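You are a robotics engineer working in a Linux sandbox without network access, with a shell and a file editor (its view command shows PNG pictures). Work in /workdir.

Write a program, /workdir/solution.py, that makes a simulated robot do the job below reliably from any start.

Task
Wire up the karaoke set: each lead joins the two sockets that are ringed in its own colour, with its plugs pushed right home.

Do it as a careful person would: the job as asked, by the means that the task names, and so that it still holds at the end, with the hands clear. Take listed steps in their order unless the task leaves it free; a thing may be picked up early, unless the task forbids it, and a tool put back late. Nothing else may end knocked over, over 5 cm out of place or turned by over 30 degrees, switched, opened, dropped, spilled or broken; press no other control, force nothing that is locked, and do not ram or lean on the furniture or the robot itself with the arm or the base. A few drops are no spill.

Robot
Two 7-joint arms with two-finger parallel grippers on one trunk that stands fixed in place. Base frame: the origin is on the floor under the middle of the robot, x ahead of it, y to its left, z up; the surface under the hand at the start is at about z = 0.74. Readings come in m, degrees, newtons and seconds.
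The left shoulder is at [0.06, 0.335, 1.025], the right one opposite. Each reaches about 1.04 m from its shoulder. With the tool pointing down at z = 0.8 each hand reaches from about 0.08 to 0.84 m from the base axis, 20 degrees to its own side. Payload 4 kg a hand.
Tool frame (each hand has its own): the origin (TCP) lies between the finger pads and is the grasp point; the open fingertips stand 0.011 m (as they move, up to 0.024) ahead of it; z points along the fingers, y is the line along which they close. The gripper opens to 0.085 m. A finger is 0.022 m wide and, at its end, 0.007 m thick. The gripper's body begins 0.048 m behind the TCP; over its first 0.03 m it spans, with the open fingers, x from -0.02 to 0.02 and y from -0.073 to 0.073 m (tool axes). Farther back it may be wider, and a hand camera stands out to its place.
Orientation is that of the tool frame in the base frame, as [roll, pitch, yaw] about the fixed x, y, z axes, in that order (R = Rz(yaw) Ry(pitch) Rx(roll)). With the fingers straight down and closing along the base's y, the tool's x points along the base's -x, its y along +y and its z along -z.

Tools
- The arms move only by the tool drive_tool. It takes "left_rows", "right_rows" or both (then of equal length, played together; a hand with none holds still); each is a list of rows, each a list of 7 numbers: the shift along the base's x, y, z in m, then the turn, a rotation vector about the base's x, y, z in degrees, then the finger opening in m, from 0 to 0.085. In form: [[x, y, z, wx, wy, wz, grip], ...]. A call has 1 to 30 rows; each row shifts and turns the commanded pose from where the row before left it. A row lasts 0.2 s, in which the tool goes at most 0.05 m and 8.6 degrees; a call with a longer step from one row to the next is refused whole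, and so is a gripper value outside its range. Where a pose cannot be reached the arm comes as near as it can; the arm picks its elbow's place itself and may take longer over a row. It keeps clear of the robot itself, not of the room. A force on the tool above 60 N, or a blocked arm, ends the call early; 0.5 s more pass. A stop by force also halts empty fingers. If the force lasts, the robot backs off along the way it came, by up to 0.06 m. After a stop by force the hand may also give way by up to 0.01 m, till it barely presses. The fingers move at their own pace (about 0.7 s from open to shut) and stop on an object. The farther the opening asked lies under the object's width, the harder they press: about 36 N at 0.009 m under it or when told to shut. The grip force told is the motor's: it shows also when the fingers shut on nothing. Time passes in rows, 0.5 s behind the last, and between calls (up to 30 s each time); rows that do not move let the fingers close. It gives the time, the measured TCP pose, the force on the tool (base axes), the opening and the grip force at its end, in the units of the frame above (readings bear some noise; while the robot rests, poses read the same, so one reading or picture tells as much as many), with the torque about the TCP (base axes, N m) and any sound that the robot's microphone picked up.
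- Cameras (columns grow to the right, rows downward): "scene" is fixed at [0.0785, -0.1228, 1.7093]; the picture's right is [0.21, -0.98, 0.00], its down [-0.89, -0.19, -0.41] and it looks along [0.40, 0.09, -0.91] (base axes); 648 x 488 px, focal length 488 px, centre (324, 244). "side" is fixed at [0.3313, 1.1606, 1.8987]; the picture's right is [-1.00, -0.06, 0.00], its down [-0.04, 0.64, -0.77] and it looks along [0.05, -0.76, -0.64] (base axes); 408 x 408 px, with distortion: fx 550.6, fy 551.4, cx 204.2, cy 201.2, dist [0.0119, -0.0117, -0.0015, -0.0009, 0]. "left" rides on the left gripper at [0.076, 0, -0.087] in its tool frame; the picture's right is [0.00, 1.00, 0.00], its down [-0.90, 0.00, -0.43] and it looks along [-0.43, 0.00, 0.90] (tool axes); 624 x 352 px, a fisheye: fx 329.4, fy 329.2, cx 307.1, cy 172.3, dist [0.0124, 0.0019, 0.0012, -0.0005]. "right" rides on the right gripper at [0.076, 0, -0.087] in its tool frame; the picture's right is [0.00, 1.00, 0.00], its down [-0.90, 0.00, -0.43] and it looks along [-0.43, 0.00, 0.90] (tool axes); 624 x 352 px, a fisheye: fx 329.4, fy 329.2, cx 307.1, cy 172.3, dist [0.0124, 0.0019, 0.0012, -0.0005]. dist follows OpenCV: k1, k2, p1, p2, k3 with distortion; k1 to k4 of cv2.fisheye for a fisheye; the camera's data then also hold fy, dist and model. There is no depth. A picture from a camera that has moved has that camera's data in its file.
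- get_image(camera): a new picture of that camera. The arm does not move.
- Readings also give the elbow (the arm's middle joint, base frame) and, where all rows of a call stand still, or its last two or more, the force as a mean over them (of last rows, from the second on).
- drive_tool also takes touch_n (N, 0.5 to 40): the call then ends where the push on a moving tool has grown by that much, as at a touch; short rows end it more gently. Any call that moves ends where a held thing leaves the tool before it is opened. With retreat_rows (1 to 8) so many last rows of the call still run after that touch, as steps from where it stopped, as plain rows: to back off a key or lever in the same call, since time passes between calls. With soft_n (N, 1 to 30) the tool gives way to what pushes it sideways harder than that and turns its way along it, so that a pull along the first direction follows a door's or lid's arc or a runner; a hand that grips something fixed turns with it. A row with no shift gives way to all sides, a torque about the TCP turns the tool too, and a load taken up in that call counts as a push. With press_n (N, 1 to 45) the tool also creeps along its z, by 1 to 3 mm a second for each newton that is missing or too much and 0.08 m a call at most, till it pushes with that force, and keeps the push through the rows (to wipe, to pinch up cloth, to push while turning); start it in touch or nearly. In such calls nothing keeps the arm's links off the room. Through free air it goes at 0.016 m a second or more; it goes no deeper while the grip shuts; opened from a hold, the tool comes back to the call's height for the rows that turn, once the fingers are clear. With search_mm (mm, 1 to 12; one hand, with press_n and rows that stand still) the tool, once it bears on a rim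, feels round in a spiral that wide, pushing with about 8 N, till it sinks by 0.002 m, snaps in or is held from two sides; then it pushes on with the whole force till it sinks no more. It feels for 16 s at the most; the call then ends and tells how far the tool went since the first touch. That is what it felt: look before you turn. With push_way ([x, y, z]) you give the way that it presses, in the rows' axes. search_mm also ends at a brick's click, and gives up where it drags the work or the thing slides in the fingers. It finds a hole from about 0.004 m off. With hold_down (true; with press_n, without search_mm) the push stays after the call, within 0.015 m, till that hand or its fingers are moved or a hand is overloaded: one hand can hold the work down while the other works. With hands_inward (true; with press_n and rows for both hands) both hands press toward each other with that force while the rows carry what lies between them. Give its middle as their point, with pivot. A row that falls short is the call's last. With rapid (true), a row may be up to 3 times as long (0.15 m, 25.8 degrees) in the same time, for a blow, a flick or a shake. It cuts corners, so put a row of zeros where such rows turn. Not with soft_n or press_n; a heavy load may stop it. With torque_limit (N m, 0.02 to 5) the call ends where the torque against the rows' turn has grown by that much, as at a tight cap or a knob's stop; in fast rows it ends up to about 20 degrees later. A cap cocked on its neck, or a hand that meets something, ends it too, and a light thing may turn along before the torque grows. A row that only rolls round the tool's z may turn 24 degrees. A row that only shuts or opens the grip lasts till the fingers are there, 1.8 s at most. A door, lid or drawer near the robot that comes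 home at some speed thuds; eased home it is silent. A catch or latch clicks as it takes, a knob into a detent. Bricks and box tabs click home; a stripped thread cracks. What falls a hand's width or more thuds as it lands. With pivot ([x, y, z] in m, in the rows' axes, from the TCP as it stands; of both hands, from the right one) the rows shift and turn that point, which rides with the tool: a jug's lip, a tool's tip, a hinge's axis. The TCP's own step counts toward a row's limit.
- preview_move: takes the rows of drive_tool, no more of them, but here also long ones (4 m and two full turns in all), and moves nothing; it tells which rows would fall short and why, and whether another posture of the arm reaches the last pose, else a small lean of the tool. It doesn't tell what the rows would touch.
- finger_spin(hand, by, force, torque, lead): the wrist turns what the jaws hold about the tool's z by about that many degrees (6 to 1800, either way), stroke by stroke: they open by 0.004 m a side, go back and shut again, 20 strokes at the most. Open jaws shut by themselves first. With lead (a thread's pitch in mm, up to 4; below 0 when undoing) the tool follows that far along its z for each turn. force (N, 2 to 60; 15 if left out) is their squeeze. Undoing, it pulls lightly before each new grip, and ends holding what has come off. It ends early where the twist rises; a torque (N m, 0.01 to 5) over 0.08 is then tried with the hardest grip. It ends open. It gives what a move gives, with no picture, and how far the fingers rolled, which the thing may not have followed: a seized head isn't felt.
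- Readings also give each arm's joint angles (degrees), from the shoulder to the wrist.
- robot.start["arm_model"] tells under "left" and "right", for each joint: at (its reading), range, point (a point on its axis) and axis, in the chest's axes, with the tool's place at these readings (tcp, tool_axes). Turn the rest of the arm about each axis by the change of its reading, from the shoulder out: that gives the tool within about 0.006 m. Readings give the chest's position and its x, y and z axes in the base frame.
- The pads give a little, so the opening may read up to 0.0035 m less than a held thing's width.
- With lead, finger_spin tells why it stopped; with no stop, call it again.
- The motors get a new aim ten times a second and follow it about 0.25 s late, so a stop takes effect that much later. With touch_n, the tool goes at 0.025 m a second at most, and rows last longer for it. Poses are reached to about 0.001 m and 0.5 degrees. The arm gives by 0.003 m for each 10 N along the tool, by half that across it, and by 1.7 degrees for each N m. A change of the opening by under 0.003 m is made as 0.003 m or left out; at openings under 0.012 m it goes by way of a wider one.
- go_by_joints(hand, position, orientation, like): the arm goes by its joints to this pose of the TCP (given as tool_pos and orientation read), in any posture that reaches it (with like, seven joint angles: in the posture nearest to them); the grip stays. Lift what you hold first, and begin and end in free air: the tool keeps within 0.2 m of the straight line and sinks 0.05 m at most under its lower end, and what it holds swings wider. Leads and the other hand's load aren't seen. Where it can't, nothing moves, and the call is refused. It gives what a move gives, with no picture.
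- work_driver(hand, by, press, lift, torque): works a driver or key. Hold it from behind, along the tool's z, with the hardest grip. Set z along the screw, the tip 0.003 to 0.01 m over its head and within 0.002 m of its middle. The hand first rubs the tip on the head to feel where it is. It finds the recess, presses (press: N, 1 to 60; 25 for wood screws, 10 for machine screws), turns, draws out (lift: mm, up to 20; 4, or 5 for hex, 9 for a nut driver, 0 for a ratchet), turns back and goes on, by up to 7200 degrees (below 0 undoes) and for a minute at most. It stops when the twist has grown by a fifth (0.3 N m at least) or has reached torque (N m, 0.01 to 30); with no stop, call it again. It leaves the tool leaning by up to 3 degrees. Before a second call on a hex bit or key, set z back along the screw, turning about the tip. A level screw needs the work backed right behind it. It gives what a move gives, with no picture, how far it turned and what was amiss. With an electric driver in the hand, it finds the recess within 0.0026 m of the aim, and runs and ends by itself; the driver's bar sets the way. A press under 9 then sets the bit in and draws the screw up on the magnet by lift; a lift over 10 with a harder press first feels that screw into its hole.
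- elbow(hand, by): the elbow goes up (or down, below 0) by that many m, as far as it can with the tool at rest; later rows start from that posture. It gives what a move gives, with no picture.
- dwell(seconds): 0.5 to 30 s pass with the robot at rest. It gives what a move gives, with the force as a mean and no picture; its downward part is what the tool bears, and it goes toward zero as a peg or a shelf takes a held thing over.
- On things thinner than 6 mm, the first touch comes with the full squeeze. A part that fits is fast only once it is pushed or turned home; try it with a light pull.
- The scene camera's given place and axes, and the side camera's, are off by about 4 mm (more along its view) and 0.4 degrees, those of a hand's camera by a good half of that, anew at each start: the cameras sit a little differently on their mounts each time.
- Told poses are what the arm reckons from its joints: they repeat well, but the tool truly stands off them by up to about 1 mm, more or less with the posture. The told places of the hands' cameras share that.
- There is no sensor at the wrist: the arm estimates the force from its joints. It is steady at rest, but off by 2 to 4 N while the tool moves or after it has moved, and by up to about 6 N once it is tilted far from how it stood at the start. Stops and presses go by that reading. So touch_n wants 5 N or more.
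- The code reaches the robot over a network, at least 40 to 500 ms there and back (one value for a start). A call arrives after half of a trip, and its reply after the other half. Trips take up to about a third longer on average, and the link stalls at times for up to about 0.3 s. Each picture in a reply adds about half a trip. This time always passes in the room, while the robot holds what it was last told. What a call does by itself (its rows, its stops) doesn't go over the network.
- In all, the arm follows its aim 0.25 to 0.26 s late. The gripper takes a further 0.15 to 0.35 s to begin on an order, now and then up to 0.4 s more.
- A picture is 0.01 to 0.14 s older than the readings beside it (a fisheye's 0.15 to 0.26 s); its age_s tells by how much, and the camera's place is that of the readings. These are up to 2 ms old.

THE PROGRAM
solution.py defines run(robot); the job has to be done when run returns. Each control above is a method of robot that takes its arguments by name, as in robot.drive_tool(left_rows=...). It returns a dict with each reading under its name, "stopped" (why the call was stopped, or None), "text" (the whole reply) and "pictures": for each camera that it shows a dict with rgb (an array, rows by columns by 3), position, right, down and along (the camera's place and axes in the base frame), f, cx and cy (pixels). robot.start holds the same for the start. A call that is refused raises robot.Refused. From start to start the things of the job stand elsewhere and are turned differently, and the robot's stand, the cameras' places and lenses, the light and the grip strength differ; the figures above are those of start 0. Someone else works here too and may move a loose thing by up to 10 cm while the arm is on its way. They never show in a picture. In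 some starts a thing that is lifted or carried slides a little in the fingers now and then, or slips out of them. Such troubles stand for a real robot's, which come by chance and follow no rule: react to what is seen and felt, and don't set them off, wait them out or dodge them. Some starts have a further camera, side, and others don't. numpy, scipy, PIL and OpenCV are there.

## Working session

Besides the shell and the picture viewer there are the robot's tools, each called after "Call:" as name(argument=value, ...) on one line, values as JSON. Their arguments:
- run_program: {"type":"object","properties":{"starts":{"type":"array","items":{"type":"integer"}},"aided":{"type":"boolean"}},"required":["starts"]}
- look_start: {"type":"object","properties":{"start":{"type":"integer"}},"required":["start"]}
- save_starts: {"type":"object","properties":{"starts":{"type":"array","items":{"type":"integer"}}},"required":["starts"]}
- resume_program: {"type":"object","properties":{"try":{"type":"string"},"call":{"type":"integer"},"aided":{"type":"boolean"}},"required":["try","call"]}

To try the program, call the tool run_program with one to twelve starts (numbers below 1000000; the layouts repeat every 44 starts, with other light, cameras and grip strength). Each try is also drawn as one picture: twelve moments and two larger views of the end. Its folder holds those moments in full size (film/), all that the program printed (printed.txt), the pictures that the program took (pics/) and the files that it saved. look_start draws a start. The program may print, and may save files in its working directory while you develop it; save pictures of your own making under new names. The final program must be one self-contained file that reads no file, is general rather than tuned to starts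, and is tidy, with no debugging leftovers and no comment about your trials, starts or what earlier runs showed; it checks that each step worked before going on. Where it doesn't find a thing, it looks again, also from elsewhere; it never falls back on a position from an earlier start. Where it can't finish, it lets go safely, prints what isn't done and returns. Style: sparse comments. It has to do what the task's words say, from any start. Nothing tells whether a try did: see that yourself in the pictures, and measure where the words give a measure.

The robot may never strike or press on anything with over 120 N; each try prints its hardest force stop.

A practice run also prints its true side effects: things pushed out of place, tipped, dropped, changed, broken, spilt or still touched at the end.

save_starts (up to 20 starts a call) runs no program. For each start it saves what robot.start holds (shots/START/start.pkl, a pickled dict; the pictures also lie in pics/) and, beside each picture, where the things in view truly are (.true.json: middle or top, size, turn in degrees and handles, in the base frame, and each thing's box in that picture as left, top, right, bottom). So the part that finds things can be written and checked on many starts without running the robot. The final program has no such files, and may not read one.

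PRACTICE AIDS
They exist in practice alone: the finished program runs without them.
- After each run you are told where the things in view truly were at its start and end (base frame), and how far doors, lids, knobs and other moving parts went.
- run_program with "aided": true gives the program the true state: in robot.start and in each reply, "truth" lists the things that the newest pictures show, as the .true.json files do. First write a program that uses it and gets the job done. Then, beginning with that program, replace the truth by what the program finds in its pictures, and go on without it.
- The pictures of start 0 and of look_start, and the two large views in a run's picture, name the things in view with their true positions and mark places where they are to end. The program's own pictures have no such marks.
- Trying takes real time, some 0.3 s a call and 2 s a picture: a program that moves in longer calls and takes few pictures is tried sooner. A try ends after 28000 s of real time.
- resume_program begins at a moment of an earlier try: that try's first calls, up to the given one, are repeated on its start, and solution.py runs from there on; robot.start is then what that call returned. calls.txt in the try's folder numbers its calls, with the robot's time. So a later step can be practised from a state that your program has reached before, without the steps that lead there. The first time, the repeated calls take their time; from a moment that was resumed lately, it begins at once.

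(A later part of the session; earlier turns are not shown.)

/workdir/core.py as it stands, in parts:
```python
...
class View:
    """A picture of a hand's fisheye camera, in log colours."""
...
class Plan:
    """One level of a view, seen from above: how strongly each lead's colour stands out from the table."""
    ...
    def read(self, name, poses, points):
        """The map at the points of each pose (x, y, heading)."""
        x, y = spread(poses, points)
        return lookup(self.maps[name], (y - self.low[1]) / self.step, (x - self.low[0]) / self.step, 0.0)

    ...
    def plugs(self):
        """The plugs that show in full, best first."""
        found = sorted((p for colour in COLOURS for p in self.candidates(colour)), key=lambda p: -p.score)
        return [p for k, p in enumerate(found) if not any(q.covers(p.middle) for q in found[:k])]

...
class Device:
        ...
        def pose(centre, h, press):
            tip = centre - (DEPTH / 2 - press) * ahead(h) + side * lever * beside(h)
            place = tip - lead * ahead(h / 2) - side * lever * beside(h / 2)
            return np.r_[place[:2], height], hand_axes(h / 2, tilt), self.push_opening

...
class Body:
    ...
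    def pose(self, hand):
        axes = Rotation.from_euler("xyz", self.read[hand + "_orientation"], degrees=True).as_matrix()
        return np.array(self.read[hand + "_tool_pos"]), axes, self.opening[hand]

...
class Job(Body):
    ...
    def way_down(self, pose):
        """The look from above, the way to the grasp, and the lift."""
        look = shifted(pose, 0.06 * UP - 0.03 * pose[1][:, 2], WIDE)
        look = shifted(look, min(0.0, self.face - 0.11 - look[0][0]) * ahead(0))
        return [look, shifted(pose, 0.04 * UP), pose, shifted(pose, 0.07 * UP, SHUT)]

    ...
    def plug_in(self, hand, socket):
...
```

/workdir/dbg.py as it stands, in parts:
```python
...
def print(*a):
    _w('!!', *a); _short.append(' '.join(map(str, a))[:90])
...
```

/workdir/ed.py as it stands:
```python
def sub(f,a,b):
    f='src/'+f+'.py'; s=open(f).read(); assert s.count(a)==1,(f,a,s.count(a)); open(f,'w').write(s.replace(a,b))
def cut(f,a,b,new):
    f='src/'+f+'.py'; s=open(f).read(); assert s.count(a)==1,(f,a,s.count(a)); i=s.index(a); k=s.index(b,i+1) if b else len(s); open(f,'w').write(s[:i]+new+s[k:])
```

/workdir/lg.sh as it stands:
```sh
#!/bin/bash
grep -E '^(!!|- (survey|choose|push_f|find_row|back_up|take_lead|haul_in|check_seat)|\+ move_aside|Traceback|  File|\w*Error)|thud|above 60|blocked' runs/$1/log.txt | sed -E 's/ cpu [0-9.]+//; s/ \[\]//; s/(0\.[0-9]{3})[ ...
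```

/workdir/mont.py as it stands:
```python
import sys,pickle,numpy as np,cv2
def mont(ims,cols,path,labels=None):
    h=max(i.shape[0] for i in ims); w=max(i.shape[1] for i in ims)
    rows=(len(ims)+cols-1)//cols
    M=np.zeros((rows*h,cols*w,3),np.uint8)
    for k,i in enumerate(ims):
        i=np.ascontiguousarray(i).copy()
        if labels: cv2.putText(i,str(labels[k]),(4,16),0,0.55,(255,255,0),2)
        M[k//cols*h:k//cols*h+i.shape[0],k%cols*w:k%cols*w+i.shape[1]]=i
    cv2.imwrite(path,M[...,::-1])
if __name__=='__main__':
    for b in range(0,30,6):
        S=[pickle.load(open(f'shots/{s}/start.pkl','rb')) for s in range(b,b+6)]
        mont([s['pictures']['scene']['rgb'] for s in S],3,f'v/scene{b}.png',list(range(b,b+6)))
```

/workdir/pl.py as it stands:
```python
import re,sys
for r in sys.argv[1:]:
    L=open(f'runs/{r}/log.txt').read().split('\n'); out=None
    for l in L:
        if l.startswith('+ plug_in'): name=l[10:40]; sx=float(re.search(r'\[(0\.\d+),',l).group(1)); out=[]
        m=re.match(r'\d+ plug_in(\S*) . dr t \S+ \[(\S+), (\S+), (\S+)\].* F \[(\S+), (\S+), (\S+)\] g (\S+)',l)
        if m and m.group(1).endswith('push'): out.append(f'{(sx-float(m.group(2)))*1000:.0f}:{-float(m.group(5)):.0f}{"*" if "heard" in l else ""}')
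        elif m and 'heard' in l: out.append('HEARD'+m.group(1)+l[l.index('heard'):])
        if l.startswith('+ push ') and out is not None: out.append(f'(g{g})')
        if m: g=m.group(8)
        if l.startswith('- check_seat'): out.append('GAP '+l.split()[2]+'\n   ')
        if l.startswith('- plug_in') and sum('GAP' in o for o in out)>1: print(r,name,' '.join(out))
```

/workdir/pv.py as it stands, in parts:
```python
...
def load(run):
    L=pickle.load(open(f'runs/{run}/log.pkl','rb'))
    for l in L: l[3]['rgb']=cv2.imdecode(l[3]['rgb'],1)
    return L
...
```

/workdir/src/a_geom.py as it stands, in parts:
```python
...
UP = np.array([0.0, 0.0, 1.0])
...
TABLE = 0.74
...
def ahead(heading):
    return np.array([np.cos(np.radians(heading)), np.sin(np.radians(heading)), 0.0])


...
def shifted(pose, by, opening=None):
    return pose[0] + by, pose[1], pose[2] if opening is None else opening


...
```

Call:
run_program(starts=[0,7,10,14,16,20,22,25,28,29], aided=true)

```text
start 0: the program ran to its end; ended at 620 s after 312 calls; force stops 0; side effects: none; picture: runs/023_start0/film.png
truly, at the start (base frame, m): yellow lead middle [0.471, 0.194, 0.743]; yellow plug middle [0.439, 0.057, 0.746], turned -2.0 degrees; yellow plug middle [0.494, 0.055, 0.746], turned -2.0 degrees; white lead middle [0.395, 0.034, 0.743]; white plug middle [0.367, -0.1, 0.746], turned -7.0 degrees; white plug middle [0.422, -0.107, 0.746], turned -7.0 degrees; red lead middle [0.442, -0.349, 0.743]; red plug middle [0.363, -0.234, 0.746], turned 23.0 degrees; red plug middle [0.413, -0.212, 0.746], turned 23.0 degrees; blue lead middle [0.56, -0.408, 0.743]; blue plug middle [0.515, -0.264, 0.747], turned 7.0 degrees; blue plug middle [0.57, -0.258,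 0.747], turned 7.0 degrees; powered speaker middle [0.685, -0.245, 0.865], turned -90.0 degrees; small screen middle [0.685, 0.14, 0.853], turned -90.0 degrees; desk microphone middle [0.685, -0.388, 0.876], turned -90.0 degrees; disc player middle [0.685, -0.05, 0.777], turned -90.0 degrees
truly, at the end (base frame, m): yellow lead middle [0.462, 0.063, 0.759]; yellow plug middle [0.596, 0.004, 0.782], turned 90.0 degrees; yellow plug middle [0.596, 0.109, 0.782], turned 90.0 degrees; white lead middle [0.475, -0.117, 0.76]; white plug middle [0.596, -0.051, 0.781], turned 91.0 degrees; white plug middle [0.596, -0.194, 0.781], turned 90.0 degrees; red lead middle [0.475, -0.18, 0.758]; red plug middle [0.596, -0.245, 0.782], turned -91.0 degrees; red plug middle [0.596, -0.106, 0.781], turned -89.0 degrees; blue lead middle [0.469, -0.343, 0.759]; blue plug middle [0.607, -0.388, 0.782], turned -90.0 degrees; blue plug middle [0.607, -0.297, 0.782], turned -90.0 degrees; powered speaker middle [0.686, -0.245, 0.865], turned -90.0 degrees; small screen middle [0.686, 0.14, 0.853], turned -90.0 degrees; desk microphone middle [0.686, -0.388, 0.876], turned -90.0 degrees
 cpu 25

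start 7: the program ran to its end; ended at 555 s after 304 calls; force stops 0; side effects: none; picture: runs/023_start7/film.png
truly, at the start (base frame, m): yellow lead middle [0.579, 0.198, 0.743]; yellow plug middle [0.54, 0.062, 0.746], turned -6.0 degrees; yellow plug middle [0.596, 0.059, 0.746], turned -2.0 degrees; white lead middle [0.479, 0.187, 0.743]; white plug middle [0.395, 0.071, 0.746], turned -28.0 degrees; white plug middle [0.447, 0.052, 0.746], turned -21.0 degrees; red lead middle [0.514, -0.148, 0.743]; red plug middle [0.532, -0.009, 0.746], turned -19.0 degrees; red plug middle [0.584, -0.026, 0.746], turned -19.0 degrees; blue lead middle [0.581, -0.292, 0.743]; blue plug middle [0.563, -0.148, 0.747], turned 6.0 degrees; blue plug middle [0.618, -0.143, 0.747], turned 6.0 degrees; small screen middle [0.731, 0.2, 0.853], turned -87.0 degrees; powered speaker middle [0.735, -0.195, 0.865], turned -90.0 degrees; disc player middle [0.735, 0.0, 0.777], turned -90.0 degrees; desk microphone middle [0.681, -0.362, 0.876], turned -112.0 degrees
truly, at the end (base frame, m): yellow lead middle [0.512, 0.118, 0.759]; yellow plug middle [0.645, 0.054, 0.782], turned 90.0 degrees; yellow plug middle [0.646, 0.17, 0.781], turned 90.0 degrees; white lead middle [0.524, -0.072, 0.761]; white plug middle [0.646, -0.001, 0.781], turned 91.0 degrees; white plug middle [0.646, -0.143, 0.782], turned 90.0 degrees; red lead middle [0.514, -0.129, 0.758]; red plug middle [0.647, -0.056, 0.782], turned -90.0 degrees; red plug middle [0.647, -0.195, 0.782], turned -90.0 degrees; blue lead middle [0.525, -0.322, 0.758]; blue plug middle [0.656, -0.369, 0.782], turned -90.0 degrees; blue plug middle [0.657, -0.247, 0.782], turned -90.0 degrees; powered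 speaker middle [0.736, -0.195, 0.865], turned -90.0 degrees; small screen middle [0.736, 0.2, 0.853], turned -90.0 degrees; desk microphone middle [0.736, -0.369, 0.876], turned -90.0 degrees
 cpu 22

start 10: the program ran to its end; ended at 811 s after 387 calls; force stops 0; side effects: none; picture: runs/023_start10/film.png
truly, at the start (base frame, m): yellow lead middle [0.631, 0.108, 0.743]; yellow plug middle [0.571, -0.016, 0.746], turned -17.0 degrees; yellow plug middle [0.624, -0.032, 0.746], turned -17.0 degrees; white lead middle [0.602, 0.207, 0.743]; white plug middle [0.539, 0.082, 0.746], turned -15.0 degrees; white plug middle [0.592, 0.067, 0.746], turned -15.0 degrees; red lead middle [0.555, -0.331, 0.743]; red plug middle [0.454, -0.233, 0.746], turned 35.0 degrees; red plug middle [0.5, -0.202, 0.746], turned 35.0 degrees; blue lead middle [0.623, -0.427, 0.744]; blue plug middle [0.607, -0.277, 0.748], turned -3.0 degrees; blue plug middle [0.662, -0.281, 0.747], turned -5.0 degrees; powered speaker middle [0.785, -0.245, 0.865], turned -90.0 degrees; desk microphone middle [0.765, -0.406, 0.876], turned -101.0 degrees; small screen middle [0.766, 0.147, 0.853], turned -90.0 degrees
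truly, at the end (base frame, m): yellow lead middle [0.579, 0.075, 0.759]; yellow plug middle [0.696, 0.116, 0.782], turned 91.0 degrees; yellow plug middle [0.697, 0.004, 0.782], turned 91.0 degrees; white lead middle [0.576, -0.118, 0.758]; white plug middle [0.697, -0.051, 0.782], turned 91.0 degrees; white plug middle [0.696, -0.193, 0.781], turned 90.0 degrees; red lead middle [0.574, -0.178, 0.757]; red plug middle [0.695, -0.245, 0.781], turned -91.0 degrees; red plug middle [0.696, -0.106, 0.782], turned -89.0 degrees; blue lead middle [0.571, -0.354, 0.759]; blue plug middle [0.707, -0.409, 0.782], turned -90.0 degrees; blue plug middle [0.706, -0.297, 0.782], turned -90.0 degrees; powered speaker middle [0.786, -0.245, 0.865], turned -90.0 degrees; desk microphone middle [0.786, -0.409, 0.876], turned -90.0 degrees
a cable lies too near the yellow plug | a cable lies too near the yellow plug cpu 36

start 14: the program ran to its end; ended at 665 s after 357 calls; force stops 0; side effects: none; picture: runs/023_start14/film.png
truly, at the start (base frame, m): yellow lead middle [0.491, 0.081, 0.743]; yellow plug middle [0.524, -0.056, 0.746], turned 25.0 degrees; yellow plug middle [0.574, -0.033, 0.746], turned 25.0 degrees; white lead middle [0.294, -0.005, 0.728]; white plug middle [0.341, -0.136, 0.746], turned 35.0 degrees; white plug middle [0.387, -0.104, 0.746], turned 36.0 degrees; red lead middle [0.344, -0.42, 0.743]; red plug middle [0.379, -0.284, 0.746], turned -25.0 degrees; red plug middle [0.428, -0.308, 0.746], turned -25.0 degrees; blue lead middle [0.47, -0.343, 0.743]; blue plug middle [0.459, -0.193, 0.747], turned -6.0 degrees; blue plug middle [0.513, -0.198, 0.747], turned -6.0 degrees; powered speaker middle [0.665, -0.297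, 0.865], turned -92.0 degrees; desk microphone middle [0.652, -0.448, 0.876], turned -96.0 degrees; small screen middle [0.681, 0.106, 0.853], turned -86.0 degrees; disc player middle [0.685, -0.1, 0.777], turned -90.0 degrees
truly, at the end (base frame, m): yellow lead middle [0.471, 0.024, 0.76]; yellow plug middle [0.597, 0.078, 0.782], turned 90.0 degrees; yellow plug middle [0.595, -0.044, 0.782], turned 90.0 degrees; white lead middle [0.476, -0.172, 0.759]; white plug middle [0.597, -0.099, 0.782], turned 93.0 degrees; white plug middle [0.597, -0.245, 0.782], turned 90.0 degrees; red lead middle [0.475, -0.226, 0.758]; red plug middle [0.596, -0.296, 0.782], turned -91.0 degrees; red plug middle [0.595, -0.154, 0.782], turned -89.0 degrees; blue lead middle [0.461, -0.402, 0.759]; blue plug middle [0.606, -0.349, 0.782], turned -90.0 degrees; blue plug middle [0.606, -0.448, 0.782], turned -90.0 degrees; powered speaker middle [0.686, -0.297, 0.865], turned -90.0 degrees; desk microphone middle [0.686, -0.447, 0.876], turned -90.0 degrees
behind False | behind True | the yellow plug is not where it was | the yellow plug is not where it was cpu 27

start 16: the program ran to its end; ended at 680 s after 348 calls; force stops 0; side effects: none; picture: runs/023_start16/film.png
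truly, at the start (base frame, m): yellow lead middle [0.652, 0.071, 0.743]; yellow plug middle [0.57, -0.038, 0.746], turned -33.0 degrees; yellow plug middle [0.616, -0.068, 0.746], turned -33.0 degrees; white lead middle [0.421, 0.049, 0.742]; white plug middle [0.451, -0.089, 0.746], turned 24.0 degrees; white plug middle [0.501, -0.066, 0.746], turned 24.0 degrees; red lead middle [0.488, -0.289, 0.743]; red plug middle [0.456, -0.152, 0.746], turned 2.0 degrees; red plug middle [0.511, -0.151, 0.746], turned 2.0 degrees; blue lead middle [0.636, -0.341, 0.743]; blue plug middle [0.56, -0.211, 0.747], turned 20.0 degrees; blue plug middle [0.612, -0.192, 0.747], turned 20.0 degrees; powered speaker middle [0.785, -0.295, 0.865], turned -90.0 degrees; desk microphone middle [0.783, -0.441, 0.876], turned -87.0 degrees; small screen middle [0.785, 0.09, 0.853], turned -90.0 degrees; disc player middle [0.785, -0.1, 0.777], turned -90.0 degrees
truly, at the end (base frame, m): yellow lead middle [0.563, 0.016, 0.774]; yellow plug middle [0.697, -0.044, 0.782], turned -91.0 degrees; yellow plug middle [0.697, 0.06, 0.782], turned 90.0 degrees; white lead middle [0.575, -0.167, 0.759]; white plug middle [0.696, -0.1, 0.781], turned 90.0 degrees; white plug middle [0.696, -0.242, 0.781], turned 89.0 degrees; red lead middle [0.576, -0.229, 0.758]; red plug middle [0.696, -0.294, 0.782], turned -91.0 degrees; red plug middle [0.697, -0.155, 0.782], turned -89.0 degrees; blue lead middle [0.584, -0.426, 0.759]; blue plug middle [0.706, -0.439, 0.782], turned -90.0 degrees; blue plug middle [0.706, -0.347, 0.782], turned -90.0 degrees; powered speaker middle [0.786, -0.295, 0.865], turned -90.0 degrees; desk microphone middle [0.786, -0.439, 0.876], turned -90.0 degrees
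behind True | behind True | behind True cpu 23

start 20: the program ran to its end; ended at 595 s after 360 calls; force stops 0; side effects: none; picture: runs/023_start20/film.png
truly, at the start (base frame, m): yellow lead middle [0.491, 0.234, 0.745]; yellow plug middle [0.528, 0.101, 0.746], turned 22.0 degrees; yellow plug middle [0.57, 0.117, 0.746], turned 26.0 degrees; white lead middle [0.444, 0.228, 0.743]; white plug middle [0.387, 0.1, 0.746], turned -11.0 degrees; white plug middle [0.44, 0.089, 0.746], turned -10.0 degrees; red lead middle [0.552, -0.148, 0.743]; red plug middle [0.502, -0.017, 0.746], turned 10.0 degrees; red plug middle [0.556, -0.007, 0.746], turned 10.0 degrees; blue lead middle [0.504, -0.261, 0.743]; blue plug middle [0.549, -0.117, 0.747], turned -27.0 degrees; blue plug middle [0.599, -0.143, 0.747], turned -28.0 degrees; small screen middle [0.735, 0.19, 0.853], turned -90.0 degrees; powered speaker middle [0.735, -0.195, 0.865], turned -90.0 degrees; desk microphone middle [0.726, -0.351, 0.876], turned -97.0 degrees; disc player middle [0.735, 0.0, 0.777], turned -90.0 degrees
truly, at the end (base frame, m): yellow lead middle [0.536, 0.065, 0.764]; yellow plug middle [0.646, 0.16, 0.783], turned 91.0 degrees; yellow plug middle [0.646, 0.055, 0.782], turned 91.0 degrees; white lead middle [0.531, -0.054, 0.761]; white plug middle [0.646, 0.0, 0.781], turned 91.0 degrees; white plug middle [0.647, -0.143, 0.782], turned 89.0 degrees; red lead middle [0.529, -0.173, 0.756]; red plug middle [0.645, -0.055, 0.781], turned -88.0 degrees; red plug middle [0.646, -0.195, 0.782], turned -89.0 degrees; blue lead middle [0.528, -0.263, 0.764]; blue plug middle [0.655, -0.355, 0.782], turned -90.0 degrees; blue plug middle [0.656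, -0.247, 0.782], turned -90.0 degrees; powered speaker middle [0.736, -0.195, 0.865], turned -90.0 degrees; small screen middle [0.736, 0.19, 0.853], turned -90.0 degrees; desk microphone middle [0.736, -0.355, 0.876], turned -90.0 degrees
behind True | behind True | behind True cpu 28

start 22: the program ran to its end; ended at 593 s after 321 calls; force stops 0; side effects: none; picture: runs/023_start22/film.png
truly, at the start (base frame, m): yellow lead middle [0.426, 0.155, 0.743]; yellow plug middle [0.467, 0.021, 0.746], turned 28.0 degrees; yellow plug middle [0.516, 0.047, 0.746], turned 28.0 degrees; white lead middle [0.335, 0.108, 0.743]; white plug middle [0.331, -0.032, 0.746], turned 10.0 degrees; white plug middle [0.385, -0.023, 0.746], turned 10.0 degrees; red lead middle [0.422, -0.192, 0.743]; red plug middle [0.462, -0.057, 0.746], turned -28.0 degrees; red plug middle [0.511, -0.083, 0.746], turned -28.0 degrees; blue lead middle [0.551, -0.36, 0.743]; blue plug middle [0.5, -0.228, 0.747], turned 23.0 degrees; blue plug middle [0.55, -0.206, 0.747], turned 23.0 degrees; powered speaker middle [0.685, -0.245, 0.865], turned -90.0 degrees; desk microphone middle [0.663, -0.399, 0.876], turned -97.0 degrees; small screen middle [0.685, 0.14, 0.853], turned -90.0 degrees; disc player middle [0.685, -0.05, 0.777], turned -90.0 degrees
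truly, at the end (base frame, m): yellow lead middle [0.462, 0.063, 0.758]; yellow plug middle [0.596, 0.005, 0.781], turned 91.0 degrees; yellow plug middle [0.597, 0.11, 0.782], turned 90.0 degrees; white lead middle [0.474, -0.119, 0.761]; white plug middle [0.595, -0.05, 0.782], turned 90.0 degrees; white plug middle [0.596, -0.193, 0.781], turned 90.0 degrees; red lead middle [0.464, -0.179, 0.757]; red plug middle [0.597, -0.105, 0.781], turned -89.0 degrees; red plug middle [0.596, -0.245, 0.781], turned -90.0 degrees; blue lead middle [0.473, -0.364, 0.758]; blue plug middle [0.607, -0.4, 0.782], turned -90.0 degrees; blue plug middle [0.607, -0.297, 0.782], turned -90.0 degrees; powered speaker middle [0.686, -0.245, 0.865], turned -90.0 degrees; small screen middle [0.686, 0.14, 0.853], turned -90.0 degrees; desk microphone middle [0.686, -0.4, 0.876], turned -90.0 degrees
the right arm finds no free way cpu 38

start 25: the program ran to its end; ended at 706 s after 412 calls; force stops 0; side effects: none; picture: runs/023_start25/film.png
truly, at the start (base frame, m): yellow lead middle [0.555, 0.162, 0.743]; yellow plug middle [0.553, 0.025, 0.746], turned 4.0 degrees; yellow plug middle [0.608, 0.029, 0.746], turned 4.0 degrees; white lead middle [0.441, 0.135, 0.743]; white plug middle [0.438, -0.006, 0.746], turned 10.0 degrees; white plug middle [0.492, 0.004, 0.746], turned 10.0 degrees; red lead middle [0.44, -0.264, 0.743]; red plug middle [0.41, -0.127, 0.746], turned 1.0 degrees; red plug middle [0.465, -0.126, 0.746], turned 1.0 degrees; blue lead middle [0.596, -0.29, 0.743]; blue plug middle [0.546, -0.162, 0.747], turned 29.0 degrees; blue plug middle [0.594, -0.136, 0.747], turned 29.0 degrees; powered speaker middle [0.729, -0.195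, 0.865], turned -90.0 degrees; desk microphone middle [0.701, -0.361, 0.876], turned -104.0 degrees; small screen middle [0.687, 0.22, 0.853], turned -63.0 degrees; disc player middle [0.735, 0.0, 0.777], turned -90.0 degrees
truly, at the end (base frame, m): yellow lead middle [0.514, 0.124, 0.758]; yellow plug middle [0.647, 0.054, 0.781], turned 91.0 degrees; yellow plug middle [0.646, 0.203, 0.781], turned 91.0 degrees; white lead middle [0.513, -0.068, 0.759]; white plug middle [0.646, -0.143, 0.782], turned 91.0 degrees; white plug middle [0.647, 0.0, 0.781], turned 90.0 degrees; red lead middle [0.525, -0.128, 0.759]; red plug middle [0.646, -0.195, 0.782], turned -91.0 degrees; red plug middle [0.647, -0.056, 0.782], turned -89.0 degrees; blue lead middle [0.528, -0.329, 0.757]; blue plug middle [0.657, -0.364, 0.782], turned -90.0 degrees; blue plug middle [0.656, -0.247, 0.782], turned -90.0 degrees; powered speaker middle [0.736, -0.195, 0.865], turned -90.0 degrees; small screen middle [0.736, 0.234, 0.853], turned -90.0 degrees; desk microphone middle [0.736, -0.364, 0.876], turned -90.0 degrees
behind True | behind True | behind True cpu 32

start 28: the program ran to its end; ended at 624 s after 301 calls; force stops 0; side effects: none; picture: runs/023_start28/film.png
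truly, at the start (base frame, m): yellow lead middle [0.634, 0.222, 0.743]; yellow plug middle [0.601, 0.085, 0.746], turned -2.0 degrees; yellow plug middle [0.656, 0.083, 0.746], turned -2.0 degrees; white lead middle [0.546, 0.115, 0.743]; white plug middle [0.486, -0.012, 0.746], turned -14.0 degrees; white plug middle [0.54, -0.025, 0.746], turned -14.0 degrees; red lead middle [0.47, -0.273, 0.743]; red plug middle [0.468, -0.132, 0.746], turned -10.0 degrees; red plug middle [0.522, -0.142, 0.746], turned -10.0 degrees; blue lead middle [0.612, -0.314, 0.743]; blue plug middle [0.574, -0.168, 0.747], turned 4.0 degrees; blue plug middle [0.628, -0.164, 0.747], turned 4.0 degrees; small screen middle [0.785, 0.19, 0.853], turned -90.0 degrees; powered speaker middle [0.785, -0.195, 0.865], turned -90.0 degrees; desk microphone middle [0.782, -0.345, 0.876], turned -94.0 degrees; disc player middle [0.785, 0.0, 0.777], turned -90.0 degrees
truly, at the end (base frame, m): yellow lead middle [0.57, 0.117, 0.759]; yellow plug middle [0.697, 0.16, 0.782], turned 90.0 degrees; yellow plug middle [0.697, 0.055, 0.781], turned 90.0 degrees; white lead middle [0.564, -0.069, 0.759]; white plug middle [0.697, -0.144, 0.781], turned 92.0 degrees; white plug middle [0.697, 0.0, 0.782], turned 90.0 degrees; red lead middle [0.586, -0.163, 0.761]; red plug middle [0.696, -0.195, 0.782], turned -91.0 degrees; red plug middle [0.697, -0.056, 0.782], turned -89.0 degrees; blue lead middle [0.581, -0.241, 0.761]; blue plug middle [0.707, -0.247, 0.782], turned -90.0 degrees; blue plug middle [0.706, -0.346, 0.782], turned -90.0 degrees; powered speaker middle [0.786, -0.195, 0.865], turned -90.0 degrees; small screen middle [0.786, 0.19, 0.853], turned -90.0 degrees; desk microphone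 middle [0.786, -0.347, 0.876], turned -90.0 degrees
 cpu 37

start 29: the program ran to its end; ended at 592 s after 319 calls; force stops 0; side effects: none; picture: runs/023_start29/film.png
truly, at the start (base frame, m): yellow lead middle [0.585, 0.157, 0.743]; yellow plug middle [0.52, 0.032, 0.746], turned -17.0 degrees; yellow plug middle [0.572, 0.016, 0.746], turned -17.0 degrees; white lead middle [0.402, 0.175, 0.743]; white plug middle [0.386, 0.035, 0.746], turned 5.0 degrees; white plug middle [0.441, 0.04, 0.746], turned 5.0 degrees; red lead middle [0.46, -0.304, 0.744]; red plug middle [0.388, -0.184, 0.746], turned 21.0 degrees; red plug middle [0.439, -0.166, 0.746], turned 12.0 degrees; blue lead middle [0.52, -0.248, 0.744]; blue plug middle [0.488, -0.102, 0.747], turned 3.0 degrees; blue plug middle [0.544, -0.099, 0.747], turned 3.0 degrees; powered speaker middle [0.716, -0.193, 0.865], turned -90.0 degrees; small screen middle [0.735, 0.19, 0.853], turned -90.0 degrees; disc player middle [0.735, 0.0, 0.777], turned -90.0 degrees; desk microphone middle [0.694, -0.365, 0.876], turned -108.0 degrees
truly, at the end (base frame, m): yellow lead middle [0.52, 0.117, 0.76]; yellow plug middle [0.646, 0.16, 0.781], turned 90.0 degrees; yellow plug middle [0.646, 0.055, 0.782], turned 89.0 degrees; white lead middle [0.525, -0.071, 0.761]; white plug middle [0.646, 0.0, 0.781], turned 91.0 degrees; white plug middle [0.646, -0.141, 0.782], turned 90.0 degrees; red lead middle [0.514, -0.135, 0.758]; red plug middle [0.647, -0.055, 0.781], turned -90.0 degrees; red plug middle [0.647, -0.193, 0.782], turned -89.0 degrees; blue lead middle [0.524, -0.269, 0.76]; blue plug middle [0.657, -0.245, 0.782], turned -90.0 degrees; blue plug middle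 [0.656, -0.371, 0.782], turned -90.0 degrees; powered speaker middle [0.736, -0.193, 0.865], turned -90.0 degrees; small screen middle [0.736, 0.19, 0.853], turned -90.0 degrees; desk microphone middle [0.736, -0.371, 0.876], turned -90.0 degrees
behind True cpu 23
```

```bash
cd /workdir && ./lg.sh 023_start14 200 | tail -32; echo; ./lg.sh 023_start22 200 | grep -B6 -A4 "free way"; python pl.py 023_start14 023_start16 023_start20 023_start25 023_start29
```

```text
- survey [<y[.529, -.070] h-66 s.76> <y[.579, -.048] h-67 s.73> <w[.394, -.118] h-57 s.80> <w[.348, -.150] h-58 s.78> <red[.382, -.270] h65 s.75> <red[.430, -.296] h49 s.71> <b[.461, -.225] h76 s.71>]
- choose [right 45 <b@speaker [.611, -.353]> 12]  
- check_seat .000 [<b@speaker [.610, -.348]>]  
- survey [<y[.529, -.07] h-65 s.76> <y[.579, -.048] h-67 s.73> <w[.394, -.118] h-57 s.80> <w[.348, -.151] h-58 s.79> <red[.381, -.270] h65 s.74> <red[.429, -.295] h49 s.70>]  
- choose [right 25 <red@player [.609, -.155]> 0]  
- check_seat .004 [<red@player [.611, -.154]>]  
162 plug_in>push_from_behind>push r dr t 311.3 [.551, -.154, .790] [-179.8, -43.9, -.2] F [-1.0, -.4, 3.7] g .006 34.9  stopped in row 2 (right hand): the arm was blocked; the commanded pose is now th
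- push_from_behind False [<red@player [.611, -.154]>]  
- check_seat .004 [<red@player [.611, -.154]>]  
- push_from_behind True [<red@player [.611, -.154]>]  
- check_seat .001 [<red@player [.611, -.154]>]  
- survey [<y[.529, -.070] h-66 s.76> <y[.579, -.048] h-67 s.73> <w[.394, -.118] h-57 s.81> <w[.348, -.151] h-58 s.77> <red[.329, -.164] h117 s.76>]  
- choose [right 45 <red@speaker [.610, -.294]> 12]  
- check_seat .001 [<red@speaker [.611, -.297]>]  
- survey [<y[.53, -.070] h-66 s.76> <y[.579, -.048] h-67 s.73> <w[.394, -.118] h-57 s.80> <w[.348, -.151] h-58 s.78>]  
- choose [right 45 <w@player [.611, -.099]> 0]  
- check_seat .001 [<w@player [.612, -.099]>]  
- survey [<y[.53, -.070] h-65 s.75> <y[.579, -.048] h-67 s.74> <w[.438, -.168] h-119 s.81>]  
- choose [left 45 <w@speaker [.611, -.243]> 0]  
- check_seat .000 [<w@speaker [.610, -.244]>]  
- survey [<y[.528, -.069] h-66 s.73> <y[.578, -.046] h-65 s.69>]  
- choose [left 52 <y@screen [.612, .077]> 0]  
!! the y plug is not where it was
- survey [<y[.529, -.070] h-65 s.75> <y[.578, -.048] h-67 s.75>]  
- choose [left 52 <y@screen [.612, .077]> 0]  
!! the y plug is not where it was
- survey [<y[.529, -.070] h-66 s.76> <y[.579, -.048] h-66 s.74>]  
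- choose [left 45 <y@screen [.612, .077]> 0]  
- check_seat .000 [<y@screen [.611, .077]>]  
- survey [<y[.574, -.035] h-58 s.75>]  
- choose [left 45 <y@player [.612, -.044]> 0]  
- check_seat .002 [<y@player [.611, -.043]>]  

- check_seat -.000 [<red@speaker [.609, -.244]>]  
- survey [<y[.521, .034] h-61 s.77> <y[.472, .008] h-61 s.77> <w[.330, -.046] h-82 s.87> <w[.384, -.036] h-82 s.85> <red[.464, -.044] h64 s.77>]  
- choose [right 45 <red@player [.609, -.105]> 0]  
- check_seat .000 [<red@player [.609, -.105]>]  
- survey [<y[.521, .034] h-61 s.77> <y[.472, .008] h-61 s.77> <w[.330, -.046] h-82 s.87> <w[.384, -.037] h-82 s.85>]  
- choose [right 45 <w@player [.609, -.050]> 0]  
!! the right arm finds no free way
- survey [<y[.520, .034] h-61 s.78> <y[.472, .008] h-61 s.77> <w[.384, -.037] h-82 s.85> <w[.330, -.046] h-82 s.86>]  
- choose [right 45 <w@player [.609, -.050]> 0]  
- check_seat .001 [<w@player [.610, -.050]>]  
- survey [<y[.521, .034] h-61 s.77> <y[.474, .007] h-67 s.73> <w[.403, -.095] h-124 s.80>]  
023_start14 [right <red@player [0.6093, -0 (g0.0127) 33:1 31:-0 29:4 28:8 27:10 25:13 25:16 25:20 22:22 19:22 19:2 GAP 0.0048
    (g0.0064) 60:2 60:8 60:12 59:16 59:19 58:23 58:28 58:30 58:28 58:30 57:1 GAP 0.0044
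    (g0.0064) 60:5 60:9 60:13 58:14* 58:3 GAP 0.0012
   
023_start16 [right <blue@microphone [0.712 (g0.0147) 61:0 57:-0 51:-0 46:2 45:4 44:7 44:11 39:7 38:11 37:14 37:19 36:22 32:21 32:24 25:17 25:2 GAP 0.0007
    (g0.0077) 59:7 59:10 59:16 59:20 58:22 55:22* 55:6 GAP -0.0012
   
023_start16 [right <blue@speaker [0.7108,  (g0.0147) 59:-0 54:-0 49:0 44:2 42:7 41:8 37:7 36:11 35:13 34:17 31:18 28:17 25:16 25:1 GAP -0.0010
    (g0.0067) 58:4 58:9 58:13 58:16 57:20* 57:2 GAP -0.0013
   
023_start16 [right <red@player [0.7059, -0 (g0.0128) 35:0 33:1 30:0 28:3 26:6 26:11 25:13 24:17 24:21 21:22 20:24 20:3 GAP 0.0035
    (g0.007) 55:5 55:9 55:15 55:20 50:18* 50:3 GAP -0.0004
   
023_start20 [right <blue@microphone [0.662 (g0.0148) 62:1 57:1 52:2 47:2 45:8 42:9 39:8 38:11 37:16 37:18 36:22 35:24 30:21 26:18 26:4 GAP -0.0007
    (g0.0068) 59:5 59:9 59:12 59:17 59:22* 59:3 GAP 0.0003
   
023_start20 [right <blue@speaker [0.6612,  (g0.0148) 62:1 57:1 51:3 46:2 44:7 41:8 38:7 37:10 36:16 35:18 35:23 34:27 33:28 27:21 26:5 GAP 0.0009
    (g0.0064) 62:4 62:9 62:13 62:17 62:21 61:24 61:27 58:25 58:28* 58:6 GAP -0.0019
   
023_start20 [left <yellow@player [0.66, 0. (g0.0128) 39:-0 35:-0 34:3 33:7 32:10 31:13 31:17 30:20 30:23 27:23 24:40 24:5 GAP 0.0023
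    (g0.0064) 58:6 58:9 58:14 58:19 57:21* 57:3 GAP 0.0015
   
023_start25 [right <blue@microphone [0.663 (g0.0148) 56:-0 51:-0 46:-0 42:1 38:4 34:3 32:6 31:10 31:17 30:20 30:25 25:19 23:23 23:22 22:35 22:4 GAP 0.0025
    (g0.0068) 61:2 61:7 61:10 60:17 60:20 58:21* 58:3 GAP 0.0009
   
023_start25 [right <red@speaker [0.663, -0 (g0.0127) 41:-1 38:-1 35:-0 34:3 33:5 32:10 31:14 30:16 30:20 29:23 27:25 27:2 GAP 0.0050
    (g0.0068) 63:3 63:7 63:14 60:14* 60:2 GAP 0.0014
   
023_start25 [right <red@player [0.6607, -0 (g0.0127) 39:-1 36:-1 33:-2 32:2 30:4 28:7 27:12 24:9 25:-0 GAP 0.0016
    (g0.0072) 58:5 58:8 56:11* 56:0 GAP -0.0000
   
023_start29 [left <yellow@player [0.662, 0 (g0.0128) 41:2 37:2 36:6 34:9 33:12 33:15 32:19 31:25 30:28 27:26 27:6 GAP 0.0040
    (g0.0068) 61:5 61:8 61:14 61:19 59:20* 59:4 GAP 0.0012
   
```

View /workdir/runs/023_start14/film.png

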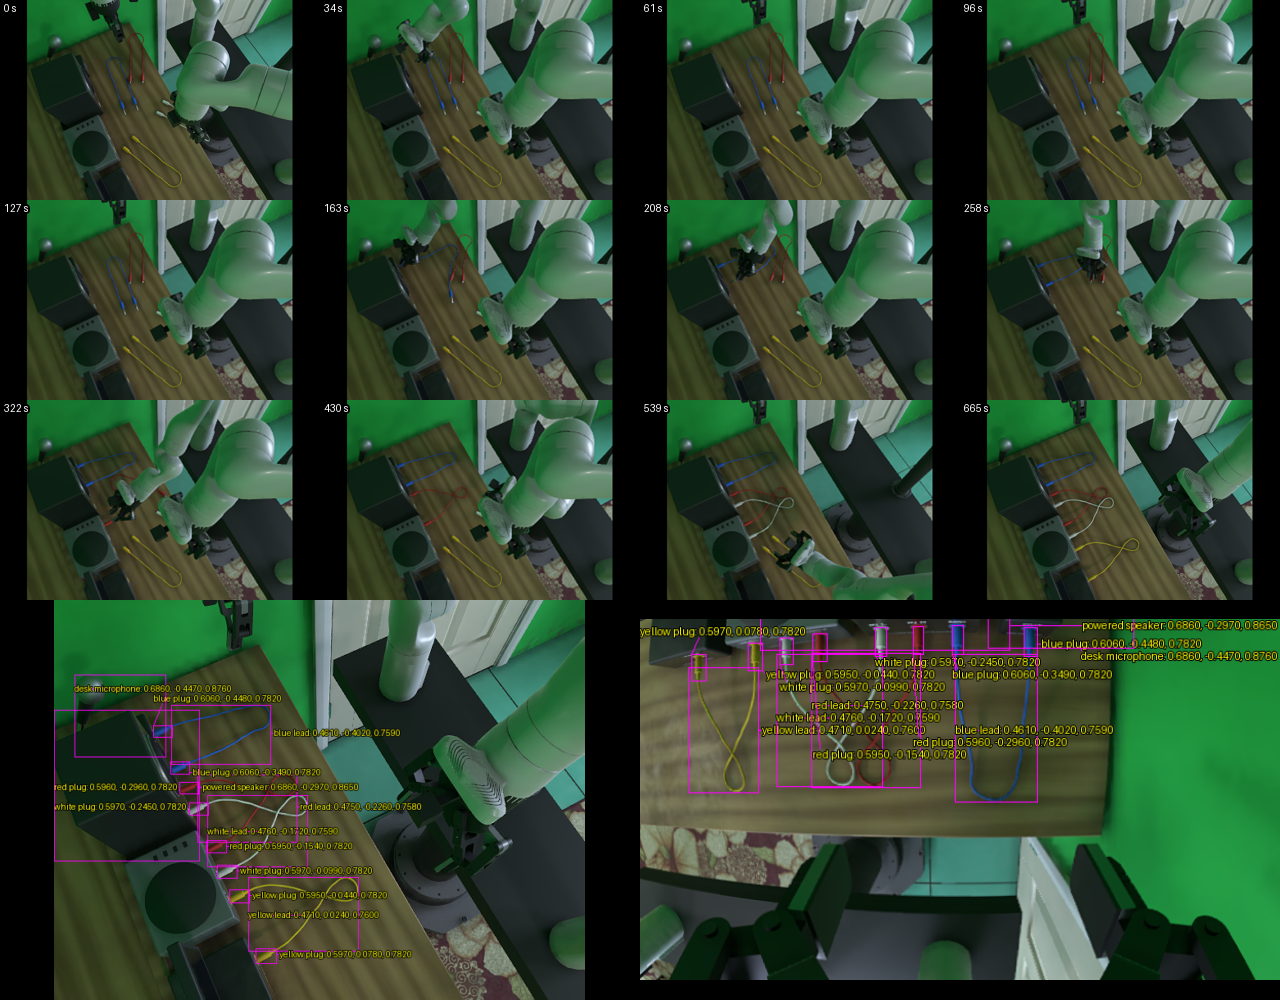

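```bash
cd /workdir && grep -n -B14 -A3 "was blocked" runs/023_start14/log.txt | cut -c1-330; grep -B3 "not where" runs/023_start14/log.txt | cut -c1-200; cat pv.py; cat off.py | head -30
```

```text
208-149 plug_in>push_from_behind r dr t 295.5 [0.5484, -0.154, 0.7877] [-179.9, -44.9, 0.0] F [0.6, -0.5, 1.2] g 0.0239 0.0   
209-150 plug_in>push_from_behind r dr t 296.4 [0.5492, -0.155, 0.7885] [180.0, -44.9, 0.0] F [0.5, -1.2, 0.0] g 0.0239 0.0   
210-151 plug_in>push_from_behind r dr t 298.3 [0.549, -0.1557, 0.7885] [179.7, -45.4, 0.3] F [0.7, -0.3, -0.8] g 0.0064 35.2   
211-+ push [right [_ _ 0.0000] _ 48 0.0060]
212-152 plug_in>push_from_behind>push r dr t 299.5 [0.5489, -0.1554, 0.7891] [179.8, -44.5, 0.2] F [-2.1, -0.2, -1.9] g 0.0064 34.5   
213-153 plug_in>push_from_behind>push r dr t 300.6 [0.549, -0.1552, 0.7896] [179.8, -44.2, 0.3] F [-7.5, -0.1, -3.4] g 0.0064 34.5   
214-154 plug_in>push_from_behind>push r dr t 301.8 [0.549, -0.1541, 0.7907] [-179.7, -45.0, 0.0] F [-11.9, -1.2, -1.6] g 0.0064 34.7   
215-155 plug_in>push_from_behind>push r dr t 302.9 [0.55, -0.1539, 0.7909] [179.9, -44.8, 0.2] F [-15.6, -2.6, -1.7] g 0.0064 34.6   
216-156 plug_in>push_from_behind>push r dr t 304.0 [0.5506, -0.1546, 0.7907] [179.9, -44.6, 0.4] F [-18.9, -0.4, -0.9] g 0.0064 34.6   
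217-157 plug_in>push_from_behind>push r dr t 305.2 [0.5509, -0.1548, 0.7903] [180.0, -44.9, -0.2] F [-23.3, 0.1, -0.7] g 0.0064 34.9   
218-158 plug_in>push_from_behind>push r dr t 306.3 [0.5512, -0.155, 0.7898] [-180.0, -44.5, -0.1] F [-28.4, 1.0, 2.2] g 0.0064 34.7   
219-159 plug_in>push_from_behind>push r dr t 307.4 [0.5512, -0.155, 0.7893] [179.7, -44.5, 0.1] F [-30.2, -0.7, 3.2] g 0.0064 34.7   
220-160 plug_in>push_from_behind>push r dr t 308.6 [0.5514, -0.1553, 0.789] [180.0, -44.1, 0.4] F [-28.5, -0.1, 2.4] g 0.0064 34.1   
221-161 plug_in>push_from_behind>push r dr t 309.7 [0.5516, -0.155, 0.7874] [-179.8, -44.6, -0.3] F [-29.5, -0.2, 5.0] g 0.0064 35.1   
222:162 plug_in>push_from_behind>push r dr t 311.3 [0.5519, -0.1548, 0.7904] [-179.8, -43.9, -0.2] F [-1.0, -0.4, 3.7] g 0.0064 34.9  stopped in row 2 (right hand): the arm was blocked; the commanded pose is now the measured one ['stopped in row 2 (right hand): the arm was blocked; the commanded pose is now the measured one']
223-- push False [] cpu 0.0  
224-- push_from_behind False [<red@player [0.6113, -0.1548]>] cpu 0.5  
225-+ check_seat [right <red@player [0.6113, -0.1548]>]
280 pick l go t 520.9 [0.499, 0.0005, 0.8427] [-179.8, -52.1, -65.4] F [1.6, -0.9, 0.3] g 0.0853 0.0 ([-21, 62, -60, 124, -16, -20, 79], 3.4)  
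+ find_again [left <yellow [0.5781, -0.0469] h-65 s0.69>]
281 pick>find_again PIC 48 left
!! the yellow plug is not where it was
--
286 pick l go t 538.6 [0.4991, -0.0002, 0.8433] [179.9, -52.1, -66.6] F [1.0, -1.2, 0.7] g 0.0853 0.0 ([9, 43, -11, 123, 58, -38, -10], 2.2)  
+ find_again [left <yellow [0.5784, -0.0481] h-67 s0.75>]
287 pick>find_again PIC 51 left
!! the yellow plug is not where it was
import sys,pickle,cv2,numpy as np
from mont import mont
def load(run):
    L=pickle.load(open(f'runs/{run}/log.pkl','rb'))
    for l in L: l[3]['rgb']=cv2.imdecode(l[3]['rgb'],1)
    return L
if __name__=='__main__':
    L=load(sys.argv[1])
    if len(sys.argv)==2:
        print(' '.join(f'{k}:{l[0]}{l[1].split(">")[-1][:6]}{l[2][0]}' for k,l in enumerate(L)))
    else:
        ks=[int(a) for a in sys.argv[2:]]
        mont([L[k][3]['rgb'] for k in ks],min(len(ks),2 if len(ks)<7 else 3),'v/m.png',[f'{k} {L[k][1]} {L[k][2]}' for k in ks])
import pickle,glob,json,numpy as np,data
from core import *
np.set_printoptions(precision=3, suppress=True, linewidth=200)
class R:
    class Refused(Exception): pass
def truth(s):
    T=[]
    for f in glob.glob(f'shots/{s}/pics/*.true.json'):
        d=json.load(open(f)); d=d['things'] if isinstance(d,dict) and 'things' in d else d
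        for t in d:
            if not any(u['name']==t['name'] and np.linalg.norm(np.subtract(u['centre'],t['centre']))<0.004 for u in T):T.append(t)
    return T
def job(s):
    r=R(); r.start=pickle.load(open(f'shots/{s}/start.pkl','rb')); j=Job(r); T=truth(s)
    D=karaoke_set(); N=dict(zip(data.SOCK,D))
    pl=[t for t in T if t['name']=='disc player'][0]
    sp=[t for t in T if t['name']=='powered speaker'][0]
    face=min((0.56,.61,.66,.71),key=lambda f:abs(f-max(pl['centre'][0],sp['centre'][0])+.075-0.01))
    yp=min((0,-.05,-.1),key=lambda y:abs(y-pl['centre'][1]))
    for n,d in N.items():
        t=[t for t in T if t['name']==n][0]
        d.place=np.array([face,t['centre'][1],SOCKET_Z]); d.heading=0.0
        d.sockets=[Socket(d,c,o) for c,o in data.SOCK[n]]
    j.devices=D; j.face=face; j.middle=yp; j.wall=yp-.487; j.edge=face-.304
    P=[Plug(c,f-ahead(h)*BODY/2,h,1) for c,f,h in data.plugs(T)]
    return j,P
```

```bash
cd /workdir && python pv.py 023_start14 48 51 54 && python - <<'E'
from off import *
import pv
L=pv.load('023_start14')
for k in (48,51,54):
    v=View(L[k][3]); m=np.array([0.578,-0.047,0.7465])-0.014*ahead(-66)
    plan=Plan(v,m-0.13,m+0.13,TABLE+0.0065,0.0007)
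    print(k,L[k][1],[(p.colour,p.middle[:2].round(3).tolist(),round(p.heading),round(p.score,2)) for p in plan.plugs()])
E
```

```text
48 pick>find_again [('yellow', [0.525, -0.056], -66, 0.94), ('yellow', [0.636, -0.056], -69, 0.49)]
51 pick>find_again [('yellow', [0.525, -0.057], -66, 0.94), ('yellow', [0.637, -0.057], 110, 0.49)]
54 pick>find_again [('yellow', [0.525, -0.056], -66, 0.95), ('yellow', [0.635, -0.048], -78, 0.45)]
```

View /workdir/v/m.png

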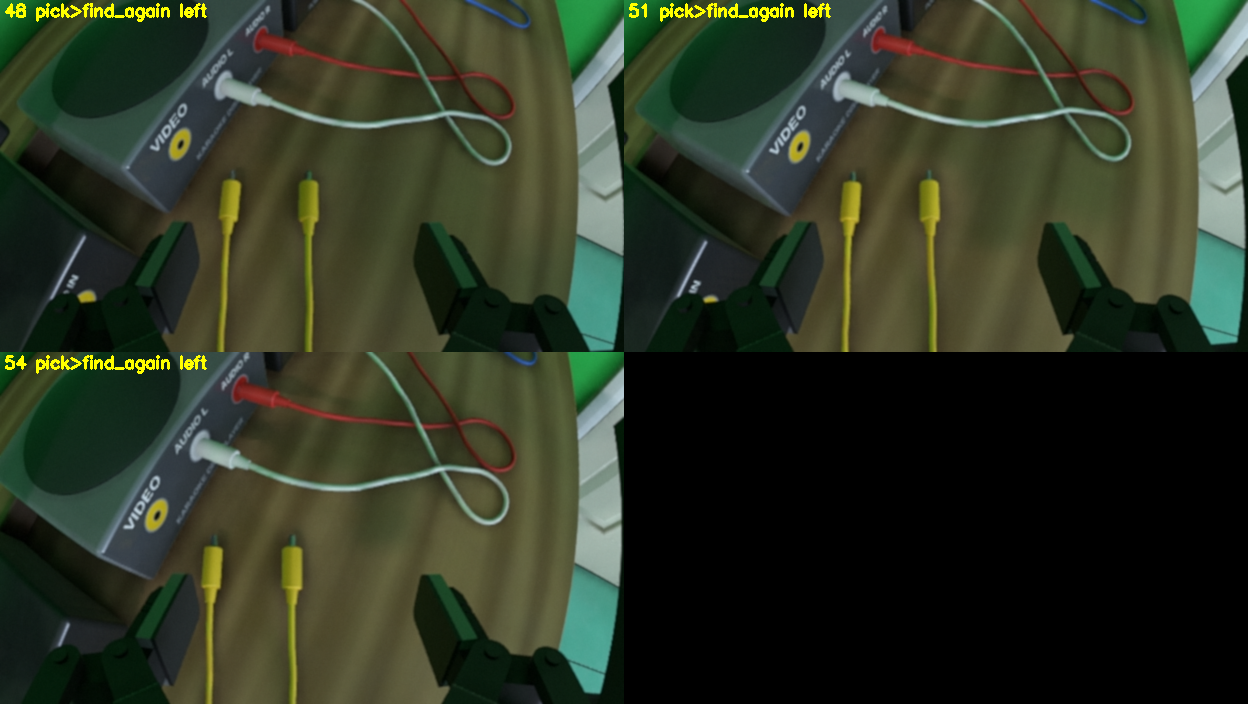

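```bash
cd /workdir && python - <<'E'
from ed import *
sub('f_job','''        look = shifted(look, min(0.0, self.face - 0.11 - look[0][0]) * ahead(0))
''','''        across = pose[1][:, 1]
        look = shifted(look, min(0.0, self.face - 0.11 - look[0][0]) * (ahead(0) + 0.5 * abs(across[0]) * np.cross(UP, across)))
''')
E
cat > pf.py <<'E'
import re,sys,glob
for r in sorted(glob.glob('runs/02[13-9]*')):
    L=open(f'{r}/log.txt').read().split('\n'); res=[]
    for l in L:
        if l.startswith('+ plug_in'): name=re.search('<(\w)',l).group(1); cur=[]
        m=re.match(r'\d+ plug_in(\S*) . dr t \S+ \[(\S+), (\S+), (\S+)\] \[(\S+), (\S+), (\S+)\].* F \[(\S+), (\S+), (\S+)\] g (\S+)',l)
        if l.startswith('+ push '): cur.append(0); z=float(last.group(8))
        if m: last=m
        if m and m.group(1).endswith('push'): cur[-1]=max(cur[-1],z-float(m.group(8)))
        if l.startswith('- plug_in') and cur: res.append(name+'/'.join(f'{c:.0f}' for c in cur))
    print(r[5:],' '.join(res))
E
python pf.py
```

```text
021_start11 b21 b24/14 r13 r35/20 w27 w10 y15 y12
021_start12 b30 b29 r13 r24 w19 w8 y11 y15
021_start13 b12 b14 r10 r20 w10 w9 y15 y11/6
021_start4 b21/32/32/34 b29/21 r23 r24/18 w12 w20 y18 y21
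021_start5 b11 b20/22 r11 r28 w14 w8 y20 y12
021_start6 b27 b13 r22/19 r16 w21/22 w10 y22/34/31/36 y12
021_start8 b17 b18 r23 r15 w16 w20 y12 y14
021_start9 b28 b18/15 r16 r17/13 w22 w20 y9 y18
023_start0 b14 b19 r17 r13 w13 w19 y23 y8
023_start10 b17 b12 r15 r10 w20 w13 y12 y26
023_start14 b24 b17 r22/31/14 r25 w10 w20 y23 y23
023_start16 b25/20 b18/20 r9 r23/21 w20 w18 y23 y8
023_start20 b23/21 b27/27 r9 r32 w8 w21 y40/20 y16
023_start22 b21 b25 r13 r23 w12 w12 y13 y19
023_start25 b35/22 b17 r24/14 r13/13 w8 w17 y16 y14
023_start28 b24 b21 r18 r8 w10 w18 y23 y21
023_start29 b18 b21 r18 r11 w12 w11 y18 y26/18
023_start7 b19 b18 r23 r21 w12 w17 y10 y10/workdir/pf.py:5: SyntaxWarning: invalid escape sequence '\w'
  if l.startswith('+ plug_in'): name=re.search('<(\w)',l).group(1); cur=[]
```

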